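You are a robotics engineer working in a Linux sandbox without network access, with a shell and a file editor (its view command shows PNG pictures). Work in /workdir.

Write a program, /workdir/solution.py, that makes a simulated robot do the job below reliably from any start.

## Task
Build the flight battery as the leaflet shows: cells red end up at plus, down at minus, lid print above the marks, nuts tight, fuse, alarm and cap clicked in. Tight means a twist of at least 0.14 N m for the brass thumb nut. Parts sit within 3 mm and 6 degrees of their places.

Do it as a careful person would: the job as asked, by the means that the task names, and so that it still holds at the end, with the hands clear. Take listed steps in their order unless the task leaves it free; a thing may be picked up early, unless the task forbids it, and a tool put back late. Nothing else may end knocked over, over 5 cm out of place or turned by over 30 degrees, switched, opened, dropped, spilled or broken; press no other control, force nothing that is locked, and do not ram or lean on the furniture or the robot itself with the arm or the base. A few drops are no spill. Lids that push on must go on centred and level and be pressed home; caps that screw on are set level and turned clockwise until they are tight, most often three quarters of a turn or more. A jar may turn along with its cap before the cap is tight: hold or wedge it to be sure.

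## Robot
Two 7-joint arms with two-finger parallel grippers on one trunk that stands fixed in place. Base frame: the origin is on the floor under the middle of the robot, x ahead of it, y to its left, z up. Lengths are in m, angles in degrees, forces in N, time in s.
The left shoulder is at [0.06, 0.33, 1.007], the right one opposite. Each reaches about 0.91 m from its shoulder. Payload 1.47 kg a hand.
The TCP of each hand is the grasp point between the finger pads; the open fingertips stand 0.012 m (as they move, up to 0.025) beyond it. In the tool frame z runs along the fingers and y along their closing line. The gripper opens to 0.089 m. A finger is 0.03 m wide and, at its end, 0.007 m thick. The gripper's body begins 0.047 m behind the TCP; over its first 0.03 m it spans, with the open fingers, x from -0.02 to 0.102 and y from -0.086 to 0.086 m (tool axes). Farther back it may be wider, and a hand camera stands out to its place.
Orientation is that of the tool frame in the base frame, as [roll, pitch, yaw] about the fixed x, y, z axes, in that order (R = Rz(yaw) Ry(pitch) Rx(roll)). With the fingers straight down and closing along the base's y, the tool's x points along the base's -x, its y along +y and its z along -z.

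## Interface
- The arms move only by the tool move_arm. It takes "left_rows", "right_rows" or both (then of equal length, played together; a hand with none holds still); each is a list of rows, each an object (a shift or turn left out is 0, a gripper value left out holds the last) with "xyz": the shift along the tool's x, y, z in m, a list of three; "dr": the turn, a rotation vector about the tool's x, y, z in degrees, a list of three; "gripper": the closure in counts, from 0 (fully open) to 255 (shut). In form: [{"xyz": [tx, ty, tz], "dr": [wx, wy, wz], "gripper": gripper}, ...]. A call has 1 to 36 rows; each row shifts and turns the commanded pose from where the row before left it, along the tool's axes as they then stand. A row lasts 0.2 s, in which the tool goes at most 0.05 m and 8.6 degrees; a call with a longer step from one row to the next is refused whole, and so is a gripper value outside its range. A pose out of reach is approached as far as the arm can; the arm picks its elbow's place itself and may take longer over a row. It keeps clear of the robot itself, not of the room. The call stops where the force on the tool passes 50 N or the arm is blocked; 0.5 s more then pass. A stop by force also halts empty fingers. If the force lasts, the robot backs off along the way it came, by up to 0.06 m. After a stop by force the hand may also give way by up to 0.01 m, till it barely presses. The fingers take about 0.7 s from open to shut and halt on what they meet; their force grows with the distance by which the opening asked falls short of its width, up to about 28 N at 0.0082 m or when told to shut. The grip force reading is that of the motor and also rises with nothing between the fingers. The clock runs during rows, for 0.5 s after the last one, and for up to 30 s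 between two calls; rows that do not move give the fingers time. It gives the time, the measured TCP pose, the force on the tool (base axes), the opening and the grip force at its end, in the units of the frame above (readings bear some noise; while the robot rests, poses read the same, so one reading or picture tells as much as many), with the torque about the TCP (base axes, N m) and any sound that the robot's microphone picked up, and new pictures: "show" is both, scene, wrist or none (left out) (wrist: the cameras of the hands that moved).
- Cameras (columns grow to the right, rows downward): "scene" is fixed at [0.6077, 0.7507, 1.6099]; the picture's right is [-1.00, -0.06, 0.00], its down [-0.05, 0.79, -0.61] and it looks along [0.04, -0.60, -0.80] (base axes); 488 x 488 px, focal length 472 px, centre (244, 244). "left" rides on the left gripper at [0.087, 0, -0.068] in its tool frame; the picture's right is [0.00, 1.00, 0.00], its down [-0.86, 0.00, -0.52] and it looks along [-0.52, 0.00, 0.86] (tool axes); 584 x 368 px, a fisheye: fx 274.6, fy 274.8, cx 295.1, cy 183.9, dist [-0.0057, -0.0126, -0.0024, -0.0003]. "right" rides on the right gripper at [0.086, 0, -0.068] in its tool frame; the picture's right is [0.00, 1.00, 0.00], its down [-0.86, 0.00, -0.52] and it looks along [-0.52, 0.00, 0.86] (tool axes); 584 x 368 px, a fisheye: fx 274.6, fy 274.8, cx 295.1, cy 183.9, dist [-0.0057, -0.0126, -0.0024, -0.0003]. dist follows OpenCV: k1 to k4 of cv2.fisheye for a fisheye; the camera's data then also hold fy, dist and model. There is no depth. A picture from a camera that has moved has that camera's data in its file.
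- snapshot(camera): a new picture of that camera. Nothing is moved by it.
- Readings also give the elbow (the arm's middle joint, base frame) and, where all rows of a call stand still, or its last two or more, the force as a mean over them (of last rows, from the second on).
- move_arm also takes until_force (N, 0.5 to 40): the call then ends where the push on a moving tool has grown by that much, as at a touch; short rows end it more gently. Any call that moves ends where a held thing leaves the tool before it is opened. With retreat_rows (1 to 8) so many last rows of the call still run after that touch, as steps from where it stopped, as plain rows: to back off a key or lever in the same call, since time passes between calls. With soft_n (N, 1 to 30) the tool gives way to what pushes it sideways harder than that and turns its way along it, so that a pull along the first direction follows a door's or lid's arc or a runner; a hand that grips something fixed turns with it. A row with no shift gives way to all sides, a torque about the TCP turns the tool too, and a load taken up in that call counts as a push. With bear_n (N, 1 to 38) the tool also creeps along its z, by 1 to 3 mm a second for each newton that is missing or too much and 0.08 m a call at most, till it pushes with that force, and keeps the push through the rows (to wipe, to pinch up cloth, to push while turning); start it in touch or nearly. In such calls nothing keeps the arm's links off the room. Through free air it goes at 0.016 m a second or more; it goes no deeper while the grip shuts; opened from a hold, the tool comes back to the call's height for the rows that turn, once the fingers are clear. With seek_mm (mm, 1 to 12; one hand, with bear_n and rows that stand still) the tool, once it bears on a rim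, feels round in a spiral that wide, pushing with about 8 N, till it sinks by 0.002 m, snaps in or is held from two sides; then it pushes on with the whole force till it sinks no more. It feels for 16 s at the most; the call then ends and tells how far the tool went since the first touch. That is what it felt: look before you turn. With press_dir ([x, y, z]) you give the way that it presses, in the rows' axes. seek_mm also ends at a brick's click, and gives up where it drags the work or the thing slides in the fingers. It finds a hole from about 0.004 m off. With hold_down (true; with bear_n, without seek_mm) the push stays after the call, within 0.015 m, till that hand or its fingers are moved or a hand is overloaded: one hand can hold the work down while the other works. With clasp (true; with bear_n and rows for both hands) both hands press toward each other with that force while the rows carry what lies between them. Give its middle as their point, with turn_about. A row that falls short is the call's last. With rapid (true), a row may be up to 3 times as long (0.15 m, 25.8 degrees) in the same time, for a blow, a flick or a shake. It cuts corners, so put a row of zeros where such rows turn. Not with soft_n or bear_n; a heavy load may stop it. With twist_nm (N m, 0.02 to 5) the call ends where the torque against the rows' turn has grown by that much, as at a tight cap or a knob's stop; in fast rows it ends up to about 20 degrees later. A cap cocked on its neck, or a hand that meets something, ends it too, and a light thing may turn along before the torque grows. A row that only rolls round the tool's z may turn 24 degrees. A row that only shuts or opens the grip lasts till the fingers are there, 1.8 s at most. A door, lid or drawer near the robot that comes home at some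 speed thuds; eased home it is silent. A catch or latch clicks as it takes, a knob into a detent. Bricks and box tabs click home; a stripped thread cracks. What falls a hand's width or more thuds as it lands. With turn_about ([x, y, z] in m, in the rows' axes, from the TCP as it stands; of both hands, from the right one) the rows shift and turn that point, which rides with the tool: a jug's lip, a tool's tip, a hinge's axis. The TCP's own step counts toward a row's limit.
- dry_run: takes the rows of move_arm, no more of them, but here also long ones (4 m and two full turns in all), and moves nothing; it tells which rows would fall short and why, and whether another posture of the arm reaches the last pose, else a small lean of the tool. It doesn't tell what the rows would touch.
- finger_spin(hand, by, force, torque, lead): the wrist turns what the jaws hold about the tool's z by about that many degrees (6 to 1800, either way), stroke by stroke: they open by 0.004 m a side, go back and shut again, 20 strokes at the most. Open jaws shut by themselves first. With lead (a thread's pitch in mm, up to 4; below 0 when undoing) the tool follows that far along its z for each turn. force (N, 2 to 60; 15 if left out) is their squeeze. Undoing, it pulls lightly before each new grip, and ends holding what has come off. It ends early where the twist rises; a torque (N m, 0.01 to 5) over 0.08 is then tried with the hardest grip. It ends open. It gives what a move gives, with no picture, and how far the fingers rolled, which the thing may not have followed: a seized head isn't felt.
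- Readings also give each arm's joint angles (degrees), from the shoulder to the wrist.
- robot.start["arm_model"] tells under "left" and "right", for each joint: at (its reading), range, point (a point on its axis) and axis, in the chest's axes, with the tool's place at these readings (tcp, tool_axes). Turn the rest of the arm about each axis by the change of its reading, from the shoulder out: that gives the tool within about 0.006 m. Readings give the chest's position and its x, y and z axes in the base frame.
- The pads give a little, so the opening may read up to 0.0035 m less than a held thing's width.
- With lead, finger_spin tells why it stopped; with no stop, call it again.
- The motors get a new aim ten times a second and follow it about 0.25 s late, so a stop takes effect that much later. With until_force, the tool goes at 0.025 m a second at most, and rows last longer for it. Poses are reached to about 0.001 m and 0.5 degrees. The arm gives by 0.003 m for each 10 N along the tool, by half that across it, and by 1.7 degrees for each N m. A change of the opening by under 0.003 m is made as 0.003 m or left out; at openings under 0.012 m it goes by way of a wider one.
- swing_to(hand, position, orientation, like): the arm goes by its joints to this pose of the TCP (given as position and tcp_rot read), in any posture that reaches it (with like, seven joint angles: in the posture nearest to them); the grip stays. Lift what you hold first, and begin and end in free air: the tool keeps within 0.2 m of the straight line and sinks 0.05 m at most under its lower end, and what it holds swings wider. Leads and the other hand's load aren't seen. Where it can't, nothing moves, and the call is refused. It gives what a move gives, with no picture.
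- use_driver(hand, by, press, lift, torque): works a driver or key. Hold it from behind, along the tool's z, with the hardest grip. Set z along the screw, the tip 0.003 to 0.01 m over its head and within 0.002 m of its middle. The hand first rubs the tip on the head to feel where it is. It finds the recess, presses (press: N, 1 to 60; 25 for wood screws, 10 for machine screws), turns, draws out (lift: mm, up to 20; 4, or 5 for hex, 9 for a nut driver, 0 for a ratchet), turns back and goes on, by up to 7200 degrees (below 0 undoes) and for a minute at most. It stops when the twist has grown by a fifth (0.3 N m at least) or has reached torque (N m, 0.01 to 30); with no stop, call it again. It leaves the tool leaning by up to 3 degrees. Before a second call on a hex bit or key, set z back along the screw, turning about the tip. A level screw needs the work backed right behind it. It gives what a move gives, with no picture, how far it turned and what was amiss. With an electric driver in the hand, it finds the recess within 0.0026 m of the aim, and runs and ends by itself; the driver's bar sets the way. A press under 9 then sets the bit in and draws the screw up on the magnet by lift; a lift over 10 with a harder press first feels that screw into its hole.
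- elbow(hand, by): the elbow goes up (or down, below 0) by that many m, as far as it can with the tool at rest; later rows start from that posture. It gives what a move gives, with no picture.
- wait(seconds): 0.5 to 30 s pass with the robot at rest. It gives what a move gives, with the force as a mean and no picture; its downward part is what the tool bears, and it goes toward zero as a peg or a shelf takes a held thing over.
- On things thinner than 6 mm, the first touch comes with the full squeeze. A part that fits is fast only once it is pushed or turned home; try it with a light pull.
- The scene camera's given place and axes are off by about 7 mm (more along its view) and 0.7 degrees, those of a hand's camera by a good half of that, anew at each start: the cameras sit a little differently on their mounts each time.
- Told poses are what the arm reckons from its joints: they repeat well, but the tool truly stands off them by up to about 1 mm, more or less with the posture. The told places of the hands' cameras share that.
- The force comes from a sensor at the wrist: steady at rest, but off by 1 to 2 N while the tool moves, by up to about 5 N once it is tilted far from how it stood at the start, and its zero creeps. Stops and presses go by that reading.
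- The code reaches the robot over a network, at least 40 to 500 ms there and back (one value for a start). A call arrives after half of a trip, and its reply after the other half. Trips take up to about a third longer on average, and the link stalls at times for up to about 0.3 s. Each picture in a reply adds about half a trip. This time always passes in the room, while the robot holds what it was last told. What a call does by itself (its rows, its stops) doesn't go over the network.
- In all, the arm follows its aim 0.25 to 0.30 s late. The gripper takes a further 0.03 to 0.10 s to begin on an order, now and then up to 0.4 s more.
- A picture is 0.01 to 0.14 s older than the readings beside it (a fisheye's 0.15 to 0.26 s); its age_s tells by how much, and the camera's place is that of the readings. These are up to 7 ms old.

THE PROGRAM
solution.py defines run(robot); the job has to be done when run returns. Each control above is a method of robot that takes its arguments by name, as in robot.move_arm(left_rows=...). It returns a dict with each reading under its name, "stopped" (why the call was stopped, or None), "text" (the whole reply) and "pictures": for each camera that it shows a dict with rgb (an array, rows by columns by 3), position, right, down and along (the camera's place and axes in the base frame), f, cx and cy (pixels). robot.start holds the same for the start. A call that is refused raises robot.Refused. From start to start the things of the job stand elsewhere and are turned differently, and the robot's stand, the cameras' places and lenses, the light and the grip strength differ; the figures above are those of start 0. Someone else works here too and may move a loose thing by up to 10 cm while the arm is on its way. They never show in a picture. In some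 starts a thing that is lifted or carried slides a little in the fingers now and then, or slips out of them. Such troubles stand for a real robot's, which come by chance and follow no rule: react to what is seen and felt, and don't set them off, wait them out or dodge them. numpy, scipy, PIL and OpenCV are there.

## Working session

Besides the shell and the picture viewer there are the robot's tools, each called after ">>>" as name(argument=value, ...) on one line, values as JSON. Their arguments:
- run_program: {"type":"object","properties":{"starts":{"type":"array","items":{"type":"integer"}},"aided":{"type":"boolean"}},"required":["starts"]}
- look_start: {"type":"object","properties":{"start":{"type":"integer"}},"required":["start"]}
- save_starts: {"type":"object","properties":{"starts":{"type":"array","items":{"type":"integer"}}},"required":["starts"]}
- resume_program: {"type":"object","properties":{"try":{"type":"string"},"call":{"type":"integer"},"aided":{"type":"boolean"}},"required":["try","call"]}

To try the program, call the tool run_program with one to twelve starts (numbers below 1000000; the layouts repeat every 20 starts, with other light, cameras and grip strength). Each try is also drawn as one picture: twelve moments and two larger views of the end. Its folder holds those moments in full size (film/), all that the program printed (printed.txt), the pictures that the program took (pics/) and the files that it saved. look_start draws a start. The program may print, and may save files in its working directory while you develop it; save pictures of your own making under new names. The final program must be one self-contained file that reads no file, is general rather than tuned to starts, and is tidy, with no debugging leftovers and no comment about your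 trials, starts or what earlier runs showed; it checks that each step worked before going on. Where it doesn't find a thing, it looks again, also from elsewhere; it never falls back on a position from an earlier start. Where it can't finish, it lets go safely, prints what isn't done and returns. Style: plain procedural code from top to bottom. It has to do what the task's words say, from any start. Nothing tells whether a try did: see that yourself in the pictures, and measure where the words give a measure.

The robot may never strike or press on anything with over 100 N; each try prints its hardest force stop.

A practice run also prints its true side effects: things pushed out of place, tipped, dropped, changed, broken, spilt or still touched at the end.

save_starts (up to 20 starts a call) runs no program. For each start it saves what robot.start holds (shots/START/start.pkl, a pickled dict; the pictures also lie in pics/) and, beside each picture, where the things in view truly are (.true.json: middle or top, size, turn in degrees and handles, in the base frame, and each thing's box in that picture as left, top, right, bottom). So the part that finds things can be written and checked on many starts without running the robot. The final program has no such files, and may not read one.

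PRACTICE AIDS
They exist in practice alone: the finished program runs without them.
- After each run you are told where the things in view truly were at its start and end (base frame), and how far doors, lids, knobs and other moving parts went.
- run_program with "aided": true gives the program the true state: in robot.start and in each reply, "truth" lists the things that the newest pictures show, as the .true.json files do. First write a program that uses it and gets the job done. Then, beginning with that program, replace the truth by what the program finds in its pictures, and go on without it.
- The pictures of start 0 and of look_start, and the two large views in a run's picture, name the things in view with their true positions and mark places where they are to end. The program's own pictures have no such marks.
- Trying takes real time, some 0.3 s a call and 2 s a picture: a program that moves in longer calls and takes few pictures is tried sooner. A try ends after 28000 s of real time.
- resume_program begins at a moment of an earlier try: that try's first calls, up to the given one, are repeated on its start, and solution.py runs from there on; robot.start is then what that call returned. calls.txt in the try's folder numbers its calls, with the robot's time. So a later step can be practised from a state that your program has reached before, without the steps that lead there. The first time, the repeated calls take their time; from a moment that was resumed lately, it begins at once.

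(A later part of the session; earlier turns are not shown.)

```bash
cd /workdir/dev; cat src/d_motion.py | sed -n 30,360p; cat fake.py; cat t66.py
```

```text
def stretch(hand, poses):
    """The share of its length that the arm needs for these tool poses."""
    along = poses[..., :3, 2]
    flange = poses[..., :3, 3] - 0.247 * along - shoulder(hand)
    depth = (flange * along).sum(-1)
    return np.hypot(depth, np.linalg.norm(flange - depth[..., None] * along, axis=-1) - 0.076) / 0.649


def beyond_reach(spot):
    """How much too far out a place lies for an upright hand."""
    return max(min(np.linalg.norm((spot - shoulder(hand))[:2]) for hand in HANDS) - 0.68, 0)


def solve_joints(hand, poses, angles, easing=0):
    """Joint angles for the poses from these first guesses, and which of them succeeded. So many of the first
    steps also ease the elbow up."""
    low, high = (np.array(readings["arm_model"][hand]["range"]) + (7, -7)).T
    limits = np.minimum(low, angles), np.maximum(high, angles)
    for step in range(32):
        reached, pivots, axes = chain(hand, angles)
        error = np.c_[poses[:, :3, 3] - reached[:, :3, 3],
                      0.2 * turn_vector(poses[:, :3, :3] @ reached[:, :3, :3].swapaxes(1, 2))]
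        slopes = np.concatenate([np.cross(axes, reached[:, None, :3, 3] - pivots), 0.2 * axes], 2) * DEGREE
        wish = np.zeros_like(angles)
        if step < easing:
            wish[:, 2], wish[:, 6] = -0.4 * angles[:, 2], np.clip(angles[:, 6], -155, 155) - angles[:, 6]
        rest = error - np.einsum("nk,nki->ni", wish, slopes)
        damped = slopes.swapaxes(1, 2) @ slopes + 3e-8 * np.eye(6)
        change = wish + (slopes @ np.linalg.solve(damped, rest[..., None]))[..., 0]
        largest = np.abs(change).max(1, keepdims=True)
        if largest.max() < 0.05:
            break
        angles = np.clip(angles + change * 25 / np.maximum(largest, 25), *limits)
    return angles, np.linalg.norm(error, axis=1) < MM


def posture(hand, pose):
    """An easy posture for a tool pose, or None."""
    if stretch(hand, pose) > 0.992:
        return None
    out = pose[:3, 3] - 0.247 * pose[:3, 2] - shoulder(hand)
    heading = np.arctan2(out[1], out[0]) / DEGREE * readings["arm_model"][hand]["axis"][0][2]
    lean = np.arcsin(pose[:3, 2] @ unit(out * (1, 1, 0))) / DEGREE
    guess = np.array([heading, 15, 0, 95, 0, 70 - lean, 0])
    (reached,), _, (axes,) = chain(hand, guess[None])
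    left = reached[:3, :3].T @ pose[:3, :3]
    roll = np.arctan2(left[1, 0] - left[0, 1], left[0, 0] + left[1, 1]) / DEGREE * np.sign(axes[6] @ reached[:3, 2])
    rolls = [roll] if abs(roll) < 120 else [roll, roll - 360 * np.sign(roll)]
    angles, solved = solve_joints(hand, np.array([pose] * len(rolls)),
                                  np.array([np.r_[guess[:6], np.clip(roll, -160, 160)] for roll in rolls]), 22)
    return min(angles[solved], key=strain, default=None)


def strain(angles):
    """A cost for a posture that is twisted, stretched or near a joint's end."""
    return (abs(angles[2]) + max(abs(angles[4]) - 60, 0) + 2 * max(abs(angles[6]) - 140, 0)
            + max(50 - angles[3], 0) + max(angles[3] - 155, 0) + max(BENT_BACK - angles[5], 0) / 2) / 30


def arm_balls(hand, angles):
    """Centres and radii of balls that cover an arm from its elbow to the gripper."""
    (pose,), (pivots,), _ = chain(hand, angles[None])
    centres = np.r_[np.linspace(pivots[3], pivots[5], 6), carry(pose, np.outer((-0.19, -0.25), Z))]
    return centres, np.array([0.075, 0.065, 0.06, 0.06, 0.06, 0.07, 0.05, 0.055])


# ---------------------------------------------------------------- keeping clear

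def cloud_of(bodies):
    return np.concatenate([np.zeros((0, 3))] + [carry(body["pose"], body["shape"]["skin"]) for body in bodies])


def arm_skin(hand, angles):
    centres, radii = arm_balls(hand, angles)
    return (centres[:, None] + radii[:, None, None] * SIGHTS[::2]).reshape(-1, 3)


def obstacles(hand):
    """Points on all that a hand must keep off, the other arm included."""
    held, other = [holding[hand]["thing"]] if hand in holding else [], OTHER[hand]
    return np.r_[cloud_of(all_but(*held) + [hand_thing(other)]), arm_skin(other, joints(other))]


def gap(shape, pose, cloud, enough=0.04):
    """The room between a body and a cloud of points, up to what is enough."""
    points = carry(inverse(pose), cloud)
    points = points[(np.abs(points - shape["middle"]) < shape["half"] + enough).all(1)]
    return min([enough] + [distance_to(block, points).min() for block in shape["blocks"]
                           if len(points) and block["colour"] != "hole"])


def arm_gap(hand, angles, cloud):
    centres, radii = arm_balls(hand, angles)
    apart = np.sqrt(((cloud[::3, None] - centres) ** 2).sum(2).min(0))
    return (np.minimum(apart, centres[:, 2] - TABLE) - radii).min()


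def room_at(hand, pose, cloud):
    """The room round a hand and what it holds at a tool pose."""
    bodies = [(hand_thing(hand)["shape"], pose)]
    if hand in holding:
        bodies.append((holding[hand]["thing"]["shape"], pose @ holding[hand]["pose"]))
    return min(min(gap(shape, at, cloud), height_of(shape, at)) for shape, at in bodies)


# ---------------------------------------------------------------- moving

def squeeze_of(grip):
    """The opening to ask for the full grip."""
    return max(grip["width"] - 9 * MM, 0)


def note(reply):
    """Takes in a reply's readings. What a hand holds goes along with it, as long as it keeps the fingers apart."""
    readings.update({name: value for name, value in reply.items() if name != "pictures"})
    sounds.append(str(reply.get("heard")))
    for hand, hold in list(holding.items()):
        thing = hold["thing"]
        thing["pose"] = tool(hand) @ hold["pose"]
        if readings[hand + "_gripper_width"] < squeeze_of(hold["grip"]) + 1.2 * MM:
            del holding[hand]
            things[:] = things if "fitted" in thing else all_but(thing)
            raise Setback(f"the {thing['kind']} slipped out of the fingers")
    return reply


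def rows_through(start, poses, pace):
    """Rows that lead through the poses, and the pose in which they end. Each makes up for the last one's rounding."""
    rows, at = [], start
    for begin, end in zip([start, *poses], poses):
        twist = twist_between(begin, end)
        count = int(max(np.linalg.norm(twist[:3]) / pace, np.linalg.norm(twist[3:]) / DEGREE / 7)) + 1
        for pose in begin @ twisted(np.outer(np.arange(1, count + 1) / count, twist)):
            step = twist_between(at, pose)
            rows.append({"xyz": step[:3].round(4).tolist(), "dr": np.degrees(step[3:]).round(1).tolist()})
            at = at @ twisted(np.r_[rows[-1]["xyz"], np.radians(rows[-1]["dr"])])
    return rows, at


def move(robot, hand, *poses, pace=0.03, **guard):
    """Moves the tool straight through the poses; gives why it stopped early, or None. Rows count from the
    commanded pose, about which the measured one scatters, so that pose is kept track of."""
    rows, end = rows_through(aims.pop(hand, tool(hand)), poses, pace)
    for first in range(0, len(rows), 36):
        stopped = note(robot.move_arm(**{hand + "_rows": rows[first:first + 36]}, **guard))["stopped"]
        if stopped:
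            return stopped
    if apart(end, tool(hand)) < 3 * MM:
        aims[hand] = end @ twisted(twist_between(end, tool(hand)) * np.repeat((0.25, 0.7), 3))
    return None


def set_opening(robot, hand, width):
    counts = np.interp(-width / MM, (-88.8, -66.8, -44, -22.1, -12, 0), (0, 64, 128, 192, 220, 255))
    note(robot.move_arm(**{hand + "_rows": [{"gripper": round(counts)}]}))


def raised(hand, pose, height):
    """A pose that much higher, and nearer to the shoulder where the arm would be too short."""
    pose = shifted(pose, height * Z)
    inward = unit((shoulder(hand) - pose[:3, 3]) * (1, 1, 0))
    return shifted(pose, inward * min(height, 0.7 * max(stretch(hand, pose) - 0.97, 0)))


def straight_is_clear(hand, start, end, cloud, margin):
    twist = twist_between(start, end)
    count = int(np.linalg.norm(twist[:3]) / 0.02 + np.linalg.norm(twist[3:]) / DEGREE / 8) + 1
    return all(room_at(hand, start @ twisted(twist * k / count), cloud) > margin for k in range(1, count))


def swing_path(hand, start, end):
    """The postures from one to another, in pieces of ten steps. What the hand holds is kept from swinging out
    toward the table's edge."""
    pieces = int(np.abs(end - start).max() / (50 if hand in holding else 130)) + 1
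    knots = np.linspace(start, end, pieces + 1)
    if hand in holding:
        poses = chain(hand, knots)[0]
        poses[:, 0, 3] = np.maximum(poses[:, 0, 3], np.linspace(*poses[[0, -1], 0, 3], len(knots)))
        bent, solved = solve_joints(hand, poses, knots)
        knots[solved] = bent[solved]
    return np.concatenate([np.linspace(*ends, 10, endpoint=False) for ends in zip(knots, knots[1:])] + [[end]])


def swing_is_clear(hand, start, end, cloud):
    knots = swing_path(hand, start, end)[::10]
    path = np.concatenate([np.linspace(one, other, int(np.abs(other - one).max() / 5) + 3)
                           for one, other in zip(knots, knots[1:])])
    return all(room_at(hand, pose, cloud) > 0.022 and arm_gap(hand, angles, cloud) > 0.005
               for angles, pose in zip(path, chain(hand, path)[0]))


def exits(hand, pose, angles, cloud, margin):
    """Poses in free air that a straight line joins with this one, each with its distance and its posture. They lie
    upward or toward the hand's own side, or failing that any way and closer past things."""
    homeward = unit((parking(hand)[:3, 3] - pose[:3, 3]) * (1, 1, 0))
    steps = (0, 0), (0.04, 0), (0.09, 0), (0.15, 0), (0.22, 0), (0.04, 0.08), (0.1, 0.14)
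    usual = [(height, aside * homeward) for height, aside in steps]
    rare = product((0.03, 0.08, 0.14, 0.2), [0.03 * turn(Z, angle) @ homeward for angle in range(0, 360, 60)])
    for ways, least in ((usual, margin), ([*usual, *rare], min(margin, 2 * MM))):
        ends = np.array([raised(hand, shifted(pose, aside), height) for height, aside in ways])
        postures, solved = solve_joints(hand, ends, np.array([angles] * len(ends)))
        postures[0], solved[0] = angles, True
        if found := [(apart(pose, end), end, at) for end, at in zip(ends[solved], postures[solved])
                     if room_at(hand, end, cloud) > 0.025 and arm_gap(hand, at, cloud) > 0.005
                     and straight_is_clear(hand, pose, end, cloud, least)]:
            break
    return found


def route(hand, goal):
    """A clear way to a pose: where to rise to, where to swing to and in which posture. None if there is none."""
    start, cloud = tool(hand), obstacles(hand)
    room, room_there, final = room_at(hand, start, cloud), room_at(hand, goal, cloud), posture(hand, goal)
    if final is None or room_there < min(room, 0):
        return None
    margin = min(room, room_there, 0.012) - 3 * MM
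    if (np.abs(final - joints(hand)).max() < 25 and np.linalg.norm(twist_between(start, goal)[3:]) < 25 * DEGREE
            and straight_is_clear(hand, start, goal, cloud, margin)):
        return start, None, None
    pairs = product(exits(hand, start, joints(hand), cloud, margin), exits(hand, goal, final, cloud, margin))
    for (_, rise, first), (_, top, last) in sorted(pairs, key=lambda pair: np.hypot(pair[0][0], pair[1][0])):
        if swing_is_clear(hand, first, last, cloud):
            return rise, top, last
    return None


def apart(one, other):
    return np.linalg.norm(one[:3, 3] - other[:3, 3])


def swing(robot, hand, pose, angles):
    """Moves by the joints to a pose in a posture, in pieces so that the arm keeps to the way that was checked.
    Where a piece is refused, or might be swung in another posture, the tool is led along the same curve.
    Gives why it stopped early, or None."""
    path = swing_path(hand, joints(hand), angles)
    poses = np.r_[chain(hand, path[:-1])[0], [pose]]
    for end in range(10, len(path), 10):
        reply, euler = None, Rotation.from_matrix(poses[end, :3, :3]).as_euler("xyz", degrees=True)
        aims.pop(hand, None)
        if path[end, 5] > BENT_BACK:
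            with suppress(robot.Refused):
                reply = note(robot.swing_to(hand=hand, position=poses[end, :3, 3].tolist(), orientation=euler.tolist(),
                                            like=path[end].tolist()))
        if stopped := reply["stopped"] if reply else move(robot, hand, *poses[end - 9:end + 1]):
            return stopped
    return None


def travel(robot, hand, goal, make_way=True):
    """Brings the tool to a pose through free air; the other arm steps aside if it has to."""
    way, other = route(hand, goal), OTHER[hand]
    if way is None:
        return make_way and not is_parked(other) and park(robot, other) and travel(robot, hand, goal, False)
    rise, top, angles = way
    stopped = ((apart(rise, tool(hand)) > MM and move(robot, hand, rise))
               or (top is not None and swing(robot, hand, top, angles))
               or ((top is None or apart(top, goal) > MM) and move(robot, hand, goal)))
    return not stopped and apart(tool(hand), goal) < 4 * MM


def pointing(heading, lean, roll=0):
    """The fingers down and leaning toward a heading; with no roll the camera is on that side."""
    return turn(Z, heading) @ turn(Y, -lean) @ np.diag([1.0, -1, -1]) @ turn(Z, roll)


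def parking(hand):
    return frame((0.42, 0.5 * side_of(hand), 1.0), pointing(0, 15))


def is_parked(hand):
    return apart(tool(hand), parking(hand)) < 0.02


def park(robot, hand):
    return hand not in holding and (is_parked(hand) or travel(robot, hand, parking(hand), False))


# ---------------------------------------------------------------- looking

CAMERA = frame((0.0865, 0, -0.068), np.transpose([(0, 1, 0), (-0.8556, 0, -0.5177), (-0.5177, 0, 0.8556)]))


def pictures(robot, *hands):
    """Fresh pictures from the hands' cameras, taken at rest."""
    note(robot.wait(seconds=0.5))
    return [view_from(hand, robot.snapshot(camera=hand)["pictures"][hand]) for hand in hands]


def aimed(rotation, spot, distance, above=0):
    """The tool pose whose camera sees the spot at a distance, so many degrees above the picture's middle."""
    return frame(spot - rotation @ carry(CAMERA, turn(X, above) @ Z * distance), rotation)


def viewpoints(hand, spot, distance, wish, marks, others, reserved=()):
    """Tool poses with room, best first, from which the camera sees the marks past the other things.
    The wish gives the cost of each direction from the spot to the camera."""
    out = spot - shoulder(hand)
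    ahead = np.arctan2(out[1], out[0]) / DEGREE
    rotations = [pointing(ahead, 0, roll) for roll in range(-150, 151, 30)]
    rotations += [pointing(ahead + side, lean, roll) for side in range(-160, 181, 20) for lean in (15, 30, 45, 60, 72)
                  for roll in (range(-150, 181, 30) if lean < 50 else (0, -40, 40, -80, 80)) if abs(side) + lean < 190]
    choices = list(product(rotations, (1, 1.25, 1.6), (-5, 8, 20)))
    poses = np.array([aimed(rotation, spot, distance * scale, above) for rotation, scale, above in choices])
    eyes = (poses @ CAMERA)[:, :3, 3]
    turning = np.linalg.norm(turn_vector(poses[:, :3, :3] @ tool(hand)[:3, :3].T), axis=1)
    across = np.maximum(side_of(hand) * (spot[1] - poses[:, 1, 3] + 0.1 * poses[:, 1, 2]) + 0.04, 0)
    costs = wish(unit(eyes - spot)) + 0.3 * turning + 25 * across * (OTHER[hand] in holding)
    costs += [3 * scale + abs(above - 8) / 40 for _, scale, above in choices]
    usable = np.flatnonzero((stretch(hand, poses) < 0.98) & (poses[:, 2, 3] > TABLE + 0.045))
    cloud, found = np.r_[obstacles(hand), cloud_of(reserved)], []
    for k in usable[np.argsort(costs[usable])]:
        while found and min(found)[0] <= costs[k]:
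            yield poses[found.pop(found.index(min(found)))[1]]
        if room_at(hand, poses[k], cloud) > 0.025 and (hidden := blocked(eyes[k], marks, others).mean()) < 0.7:
            angles = posture(hand, poses[k])
            if angles is not None and strain(angles) < 2.5 and arm_gap(hand, angles, cloud) > 0.02:
                found.append((costs[k] + 3 * hidden + 0.3 * strain(angles), k))
    yield from (poses[k] for _, k in sorted(found))


def take_viewpoint(robot, hand, poses):
    return any(travel(robot, hand, pose, False) for _, pose in zip(range(5), poses))


# kinematics-only harness: real planning code, perfect vision, synthetic layouts (seed>=20) or the cached ones (<20)
import os; os.environ['OMP_NUM_THREADS']=os.environ['OPENBLAS_NUM_THREADS']='1'
import sys,pickle,time,traceback,collections,numpy as np,cv2
cv2.setNumThreads(1)
import prog as P, dbg
from prog import *
S0={k:v for k,v in pickle.load(open('/workdir/shots/0/start.pkl','rb')).items() if k!='pictures'}
def cached(n): return [new_thing(k,p) for k,p in pickle.load(open('cache/things%d.pkl'%n,'rb'))]
def yawed(spot,yaw): return frame(spot,turn(Z,yaw))@frame(-np.array(spot))
def free(t):
    c=carry(t['pose'],t['shape']['corners']); m=middle_of(t)
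    return c[:,0].min()>0.484 and c[:,0].max()<(0.9 if is_small(t) else 1.0) and m[0]<0.9 and np.abs(c[:,1]).max()<0.62 and gap(t['shape'],t['pose'],(lambda q:q[q[:,2]>c[:,2].min()+0.002])(cloud_of(things)))>0.003
def flat_on(t):
    c=carry(t['pose'],t['shape']['corners'])
    for b in things:
        if b['kind'] in BOARDS:
            e=(np.abs(carry(inverse(b['pose']),c)[:,:2])-b['shape']['blocks'][0]['half'][:2]).max(1)
            if e.min()<0.002 and e.max()>0 and (t['kind']=='base' or e.mean()>-0.01) or t['kind']=='base' and e.min()<0.004: return False
    return True
def layout(seed):
    rng=np.random.default_rng(seed); things.clear(); c=rng.uniform(-0.17,0.2)
    if seed<20: things[:]=cached(seed); [ground(t) for t in things]; return
    R,L=cached(rng.integers(20)),cached(rng.integers(20))
    for src,kind,y in((R,'tray',0.55*c-0.28),(L,'rack',0.5*c+0.28)):
        b=[t for t in src if t['kind']==kind][0]
        new=frame((rng.uniform(0.655,0.745),y+rng.uniform(-0.035,0.035),TABLE),turn(Z,-90+rng.uniform(-16,16)))
        for t in src: t['pose']=new@inverse(b['pose'])@t['pose'] if t is not b else t['pose']
        b['pose']=new; things.append(b)
    things.append(new_thing('leaflet',frame((rng.uniform(0.9,0.97),c,TABLE),turn(Z,rng.uniform(-10,10)))@frame(rotation=turn(Y,30))))
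    rack=of_kind('rack')[0]; loose=[]
    for t in L:
        loc=carry(inverse(rack['pose']),middle_of(t))*1000
        held=t['kind']=='cell' and min(np.hypot(loc[0]-x,loc[1]-y) for x in(-60,0,60) for y in(-110,-45))<5
        if t['kind']=='panel' or held: things.append(t)
        elif t['kind']=='cell': loose.append(t)
    base=new_thing('base',frame((rng.uniform(0.6,0.71),0.6*c+0.02+rng.uniform(-0.03,0.03),TABLE),turn(Z,rng.uniform(0,360))))
    for t in [base]+[t for k in('lid','grid','fuse','alarm','cap','link','nut') for t in R if t['kind']==k]+loose:
        p0=t['pose']; m=middle_of(t)
        if t['kind']=='alarm' and m[1]>0.2: p0=shifted(p0,middle_of(things[0])-m); m=middle_of(things[0])
        for k in range(400):
            p=p0 if k==0 and rng.random()<0.5 else shifted(yawed(m,rng.uniform(0,360))@p0,np.r_[rng.uniform(-1,1,2)*((0.02 if t is base else 0.08)+0.0005*k),0])
            t['pose']=settled(t['shape'],p)
            if free(t) and flat_on(t): break
        else: raise Exception('no place')
        things.append(t)
class Fake:
    class Refused(Exception): pass
    def __init__(s): s.start=dict(S0); s.r=dict(S0); s.hits=collections.Counter(); s.calls=0
    def put(s,h,a,pose=None):
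        p=chain(h,a[None])[0][0] if pose is None else pose
        if h in holding and holding[h]['thing']['kind'] not in('base','rack'):
            Q=chain(h,np.linspace(joints(h),a,5))[0]; XS.append((holding[h]['thing']['kind'],(Q@holding[h]['pose']@np.r_[holding[h]['thing']['shape']['middle'],1])[:,:3]))
        s.r[h+'_joint angles']=list(a); s.r[h+'_position']=list(p[:3,3]); s.r[h+'_tcp_rot']=list(Rotation.from_matrix(p[:3,:3]).as_euler('xyz',degrees=True))
    def check(s,h,A,poses,w):
        cloud=obstacles(h); who=[f.name for f in traceback.extract_stack() if f.filename.endswith('prog.py') and f.name not in('move','swing','travel','<genexpr>','set_opening','feel_way')][-1]
        if who in('drag','tilt_in','press_home'): return
        sh=hand_shape(round(w/MM))
        for a,p in zip(A,poses):
            for what,g,lim in(('hand',min(gap(sh,p,cloud,0.002),height_of(sh,p)),-2*MM),('arm',arm_gap(h,a,cloud),-0.015),
                ('held',gap(holding[h]['thing']['shape'],p@holding[h]['pose'],cloud,0.002) if h in holding and who not in('slide','pick') else 1,-2.5*MM)):
                if g<lim and not(what=='held' and STEP[0] in('grid','lid','nut') and who in('lower_in','insert','offer','align')): key='%s:%s:%s'%(what,who,STEP[0]); s.hits[key]=max(s.hits[key],round(-g*1000))
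    def reply(s,stopped=None): s.calls+=1; return {**s.r,'stopped':stopped}
    def wait(s,seconds): return s.reply()
    def move_arm(s,left_rows=None,right_rows=None,**kw):
        h='left' if left_rows else 'right'; rows=left_rows or right_rows; p=tool(h); a=joints(h)
        if 'gripper' in rows[0]:
            w=np.interp(rows[0]['gripper'],(0,64,128,192,220,255),(88.8,66.8,44,22.1,12,0))*MM
            if sys._getframe(2).f_code.co_name=='grasp' and w<shunned[-1]['grip']['width'] and shunned[-1]['grip']['width']<=OPEN+MM and abs(w-squeeze_of(shunned[-1]['grip']))<MM: w=shunned[-1]['grip']['width']
            s.r[h+'_gripper_width']=w; s.check(h,[a],[p],w); return s.reply()
        poses=[]
        for r in rows: p=p@twisted(np.r_[r['xyz'],np.radians(r['dr'])]); poses.append(p)
        A=[]; poses=poses[::-1][::2][::-1]
        for p in poses:
            (b,),(ok,)=solve_joints(h,p[None],a[None])
            if not ok and apart(chain(h,b[None])[0][0],p)>0.004: s.hits['short:%s:%s'%(sys._getframe(2).f_code.co_name,STEP[0])]+=1; s.put(h,b); return s.reply()
            a=b; A.append(a)
        s.check(h,A,poses,s.r[h+'_gripper_width']); s.put(h,a,poses[-1]); return s.reply()
    def swing_to(s,hand,position,orientation,like):
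        s.put(hand,np.array(like),frame(position,Rotation.from_euler('xyz',orientation,degrees=True).as_matrix())); return s.reply()
    def finger_spin(s,**kw): return s.reply('rose to the torque')
STEP=['']; EV=[]; XS=[]
def patch():
    P.pictures=lambda robot,*hands:[{'camera':tool(h)@CAMERA,'hand':h} for h in hands]
    P.measure=lambda groups,*a,**k:np.full((len(groups),2),100.)
    P.expect=P.follow_studs=lambda *a:None; P.is_there=P.calibrate=lambda *a:True
    P.thing_near=lambda kind,views,spot,g:{'pose':g[0],'match':1,'fit':1}
    P.take_stock=lambda robot,aside:P.look_over_table(robot,aside)
    def marks(base,views):
        if (base['pose'][1,0]>0)!=(os.environ.get('FLIP')=='1'): base['pose']=base['pose']@frame(rotation=turn(Z,180))
        return [1,0,1,0,1,0]
    P.read_marks=marks
    P.measure_held=lambda hand,views,others=(),doubts=():np.ones(2)
    def sits(thing,place,*a): thing['pose']=over(place,place['pose'],0); return True
    P.sits=sits; P.press=lambda *a:sounds.append('snap') or 0
    def lower(robot,hands,place,local): move(robot,hands[0],tool_for(hands[0],over(place,local,STATIONS[place['kind']][-1]*MM))); move(robot,hands[0],tool_for(hands[0],over(place,local,PROUD.get(place['kind'],0)))); sounds.append('snap')
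    P.lower_in=lower
    sd=P.set_down
    def set_down(robot,hand,goal,release):
        t=holding[hand]['thing']; sd(robot,hand,goal,release); t['pose']=settled(t['shape'],t['pose'])
    P.set_down=set_down
    def wrap(n,f):
        def g(*a,**k):
            if n=='advance': STEP[0]=a[1]['kind']
            elif n!='require': EV.append('%s:%s'%(n,STEP[0]))
            try: return f(*a,**k)
            except Setback as e:
                if not hasattr(e,'seen'): e.seen=1; EV.append('!'+str(e))
                raise
        setattr(P,n,g)
    for n in('advance','require','transfer','hand_over','drag','make_room'): wrap(n,getattr(P,n))
def one(seed):
    for d in(readings,aims,holding,homes,mounts): d.clear()
    readings.update(S0); layout(seed); r=Fake(); EV.clear(); STEP[0]='start'; t0=time.time(); mounts.update(left=np.eye(4),right=np.eye(4))
    try: P.run(r)
    except Exception: print(traceback.format_exc()[-500:])
    risk=sum(np.mean(np.exp(-(q[:,0]-0.482)/(0.01+0.4*np.maximum(q[:,2]-TABLE,0)))) for k,q in XS); low=sorted((round(q[:,0].min(),2),k) for k,q in XS)[:3]; print('risk %.1f of %d'%(risk,len(XS)),' '.join('%s%.2f'%(k,x) for x,k in low),end=' | '); XS.clear()
    ev=collections.Counter(EV); b=of_kind('base')[0]['pose']
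    print(seed,'%.0fs'%(time.time()-t0),'%.2f,%.2f,%d'%(*b[:2,3],np.degrees(np.arctan2(b[1,0],b[0,0]))%180),' '.join(k.replace('transfer:','')+('x%d'%n if n>1 else '') for k,n in ev.items() if k!='transfer:start' or n>1),dict(r.hits) or '',flush=True)
if __name__=='__main__':
    patch()
    for seed in eval(sys.argv[1]): one(seed)
from fake import *
import fake, plan_view
patch(); sl=P.slide
def slide(robot,thing,riders,cost_of,angle=0):
    shift=free_shift(thing,cloud_of(all_but(thing,*riders)),cost_of); print('shift',shift,[r['kind'] for r in riders],middle_of(thing))
    r=sl(robot,thing,riders,cost_of,angle)
    if not r: plan_view.top(); os._exit(0)
    return r
P.slide=slide
one(int(sys.argv[1]))
```

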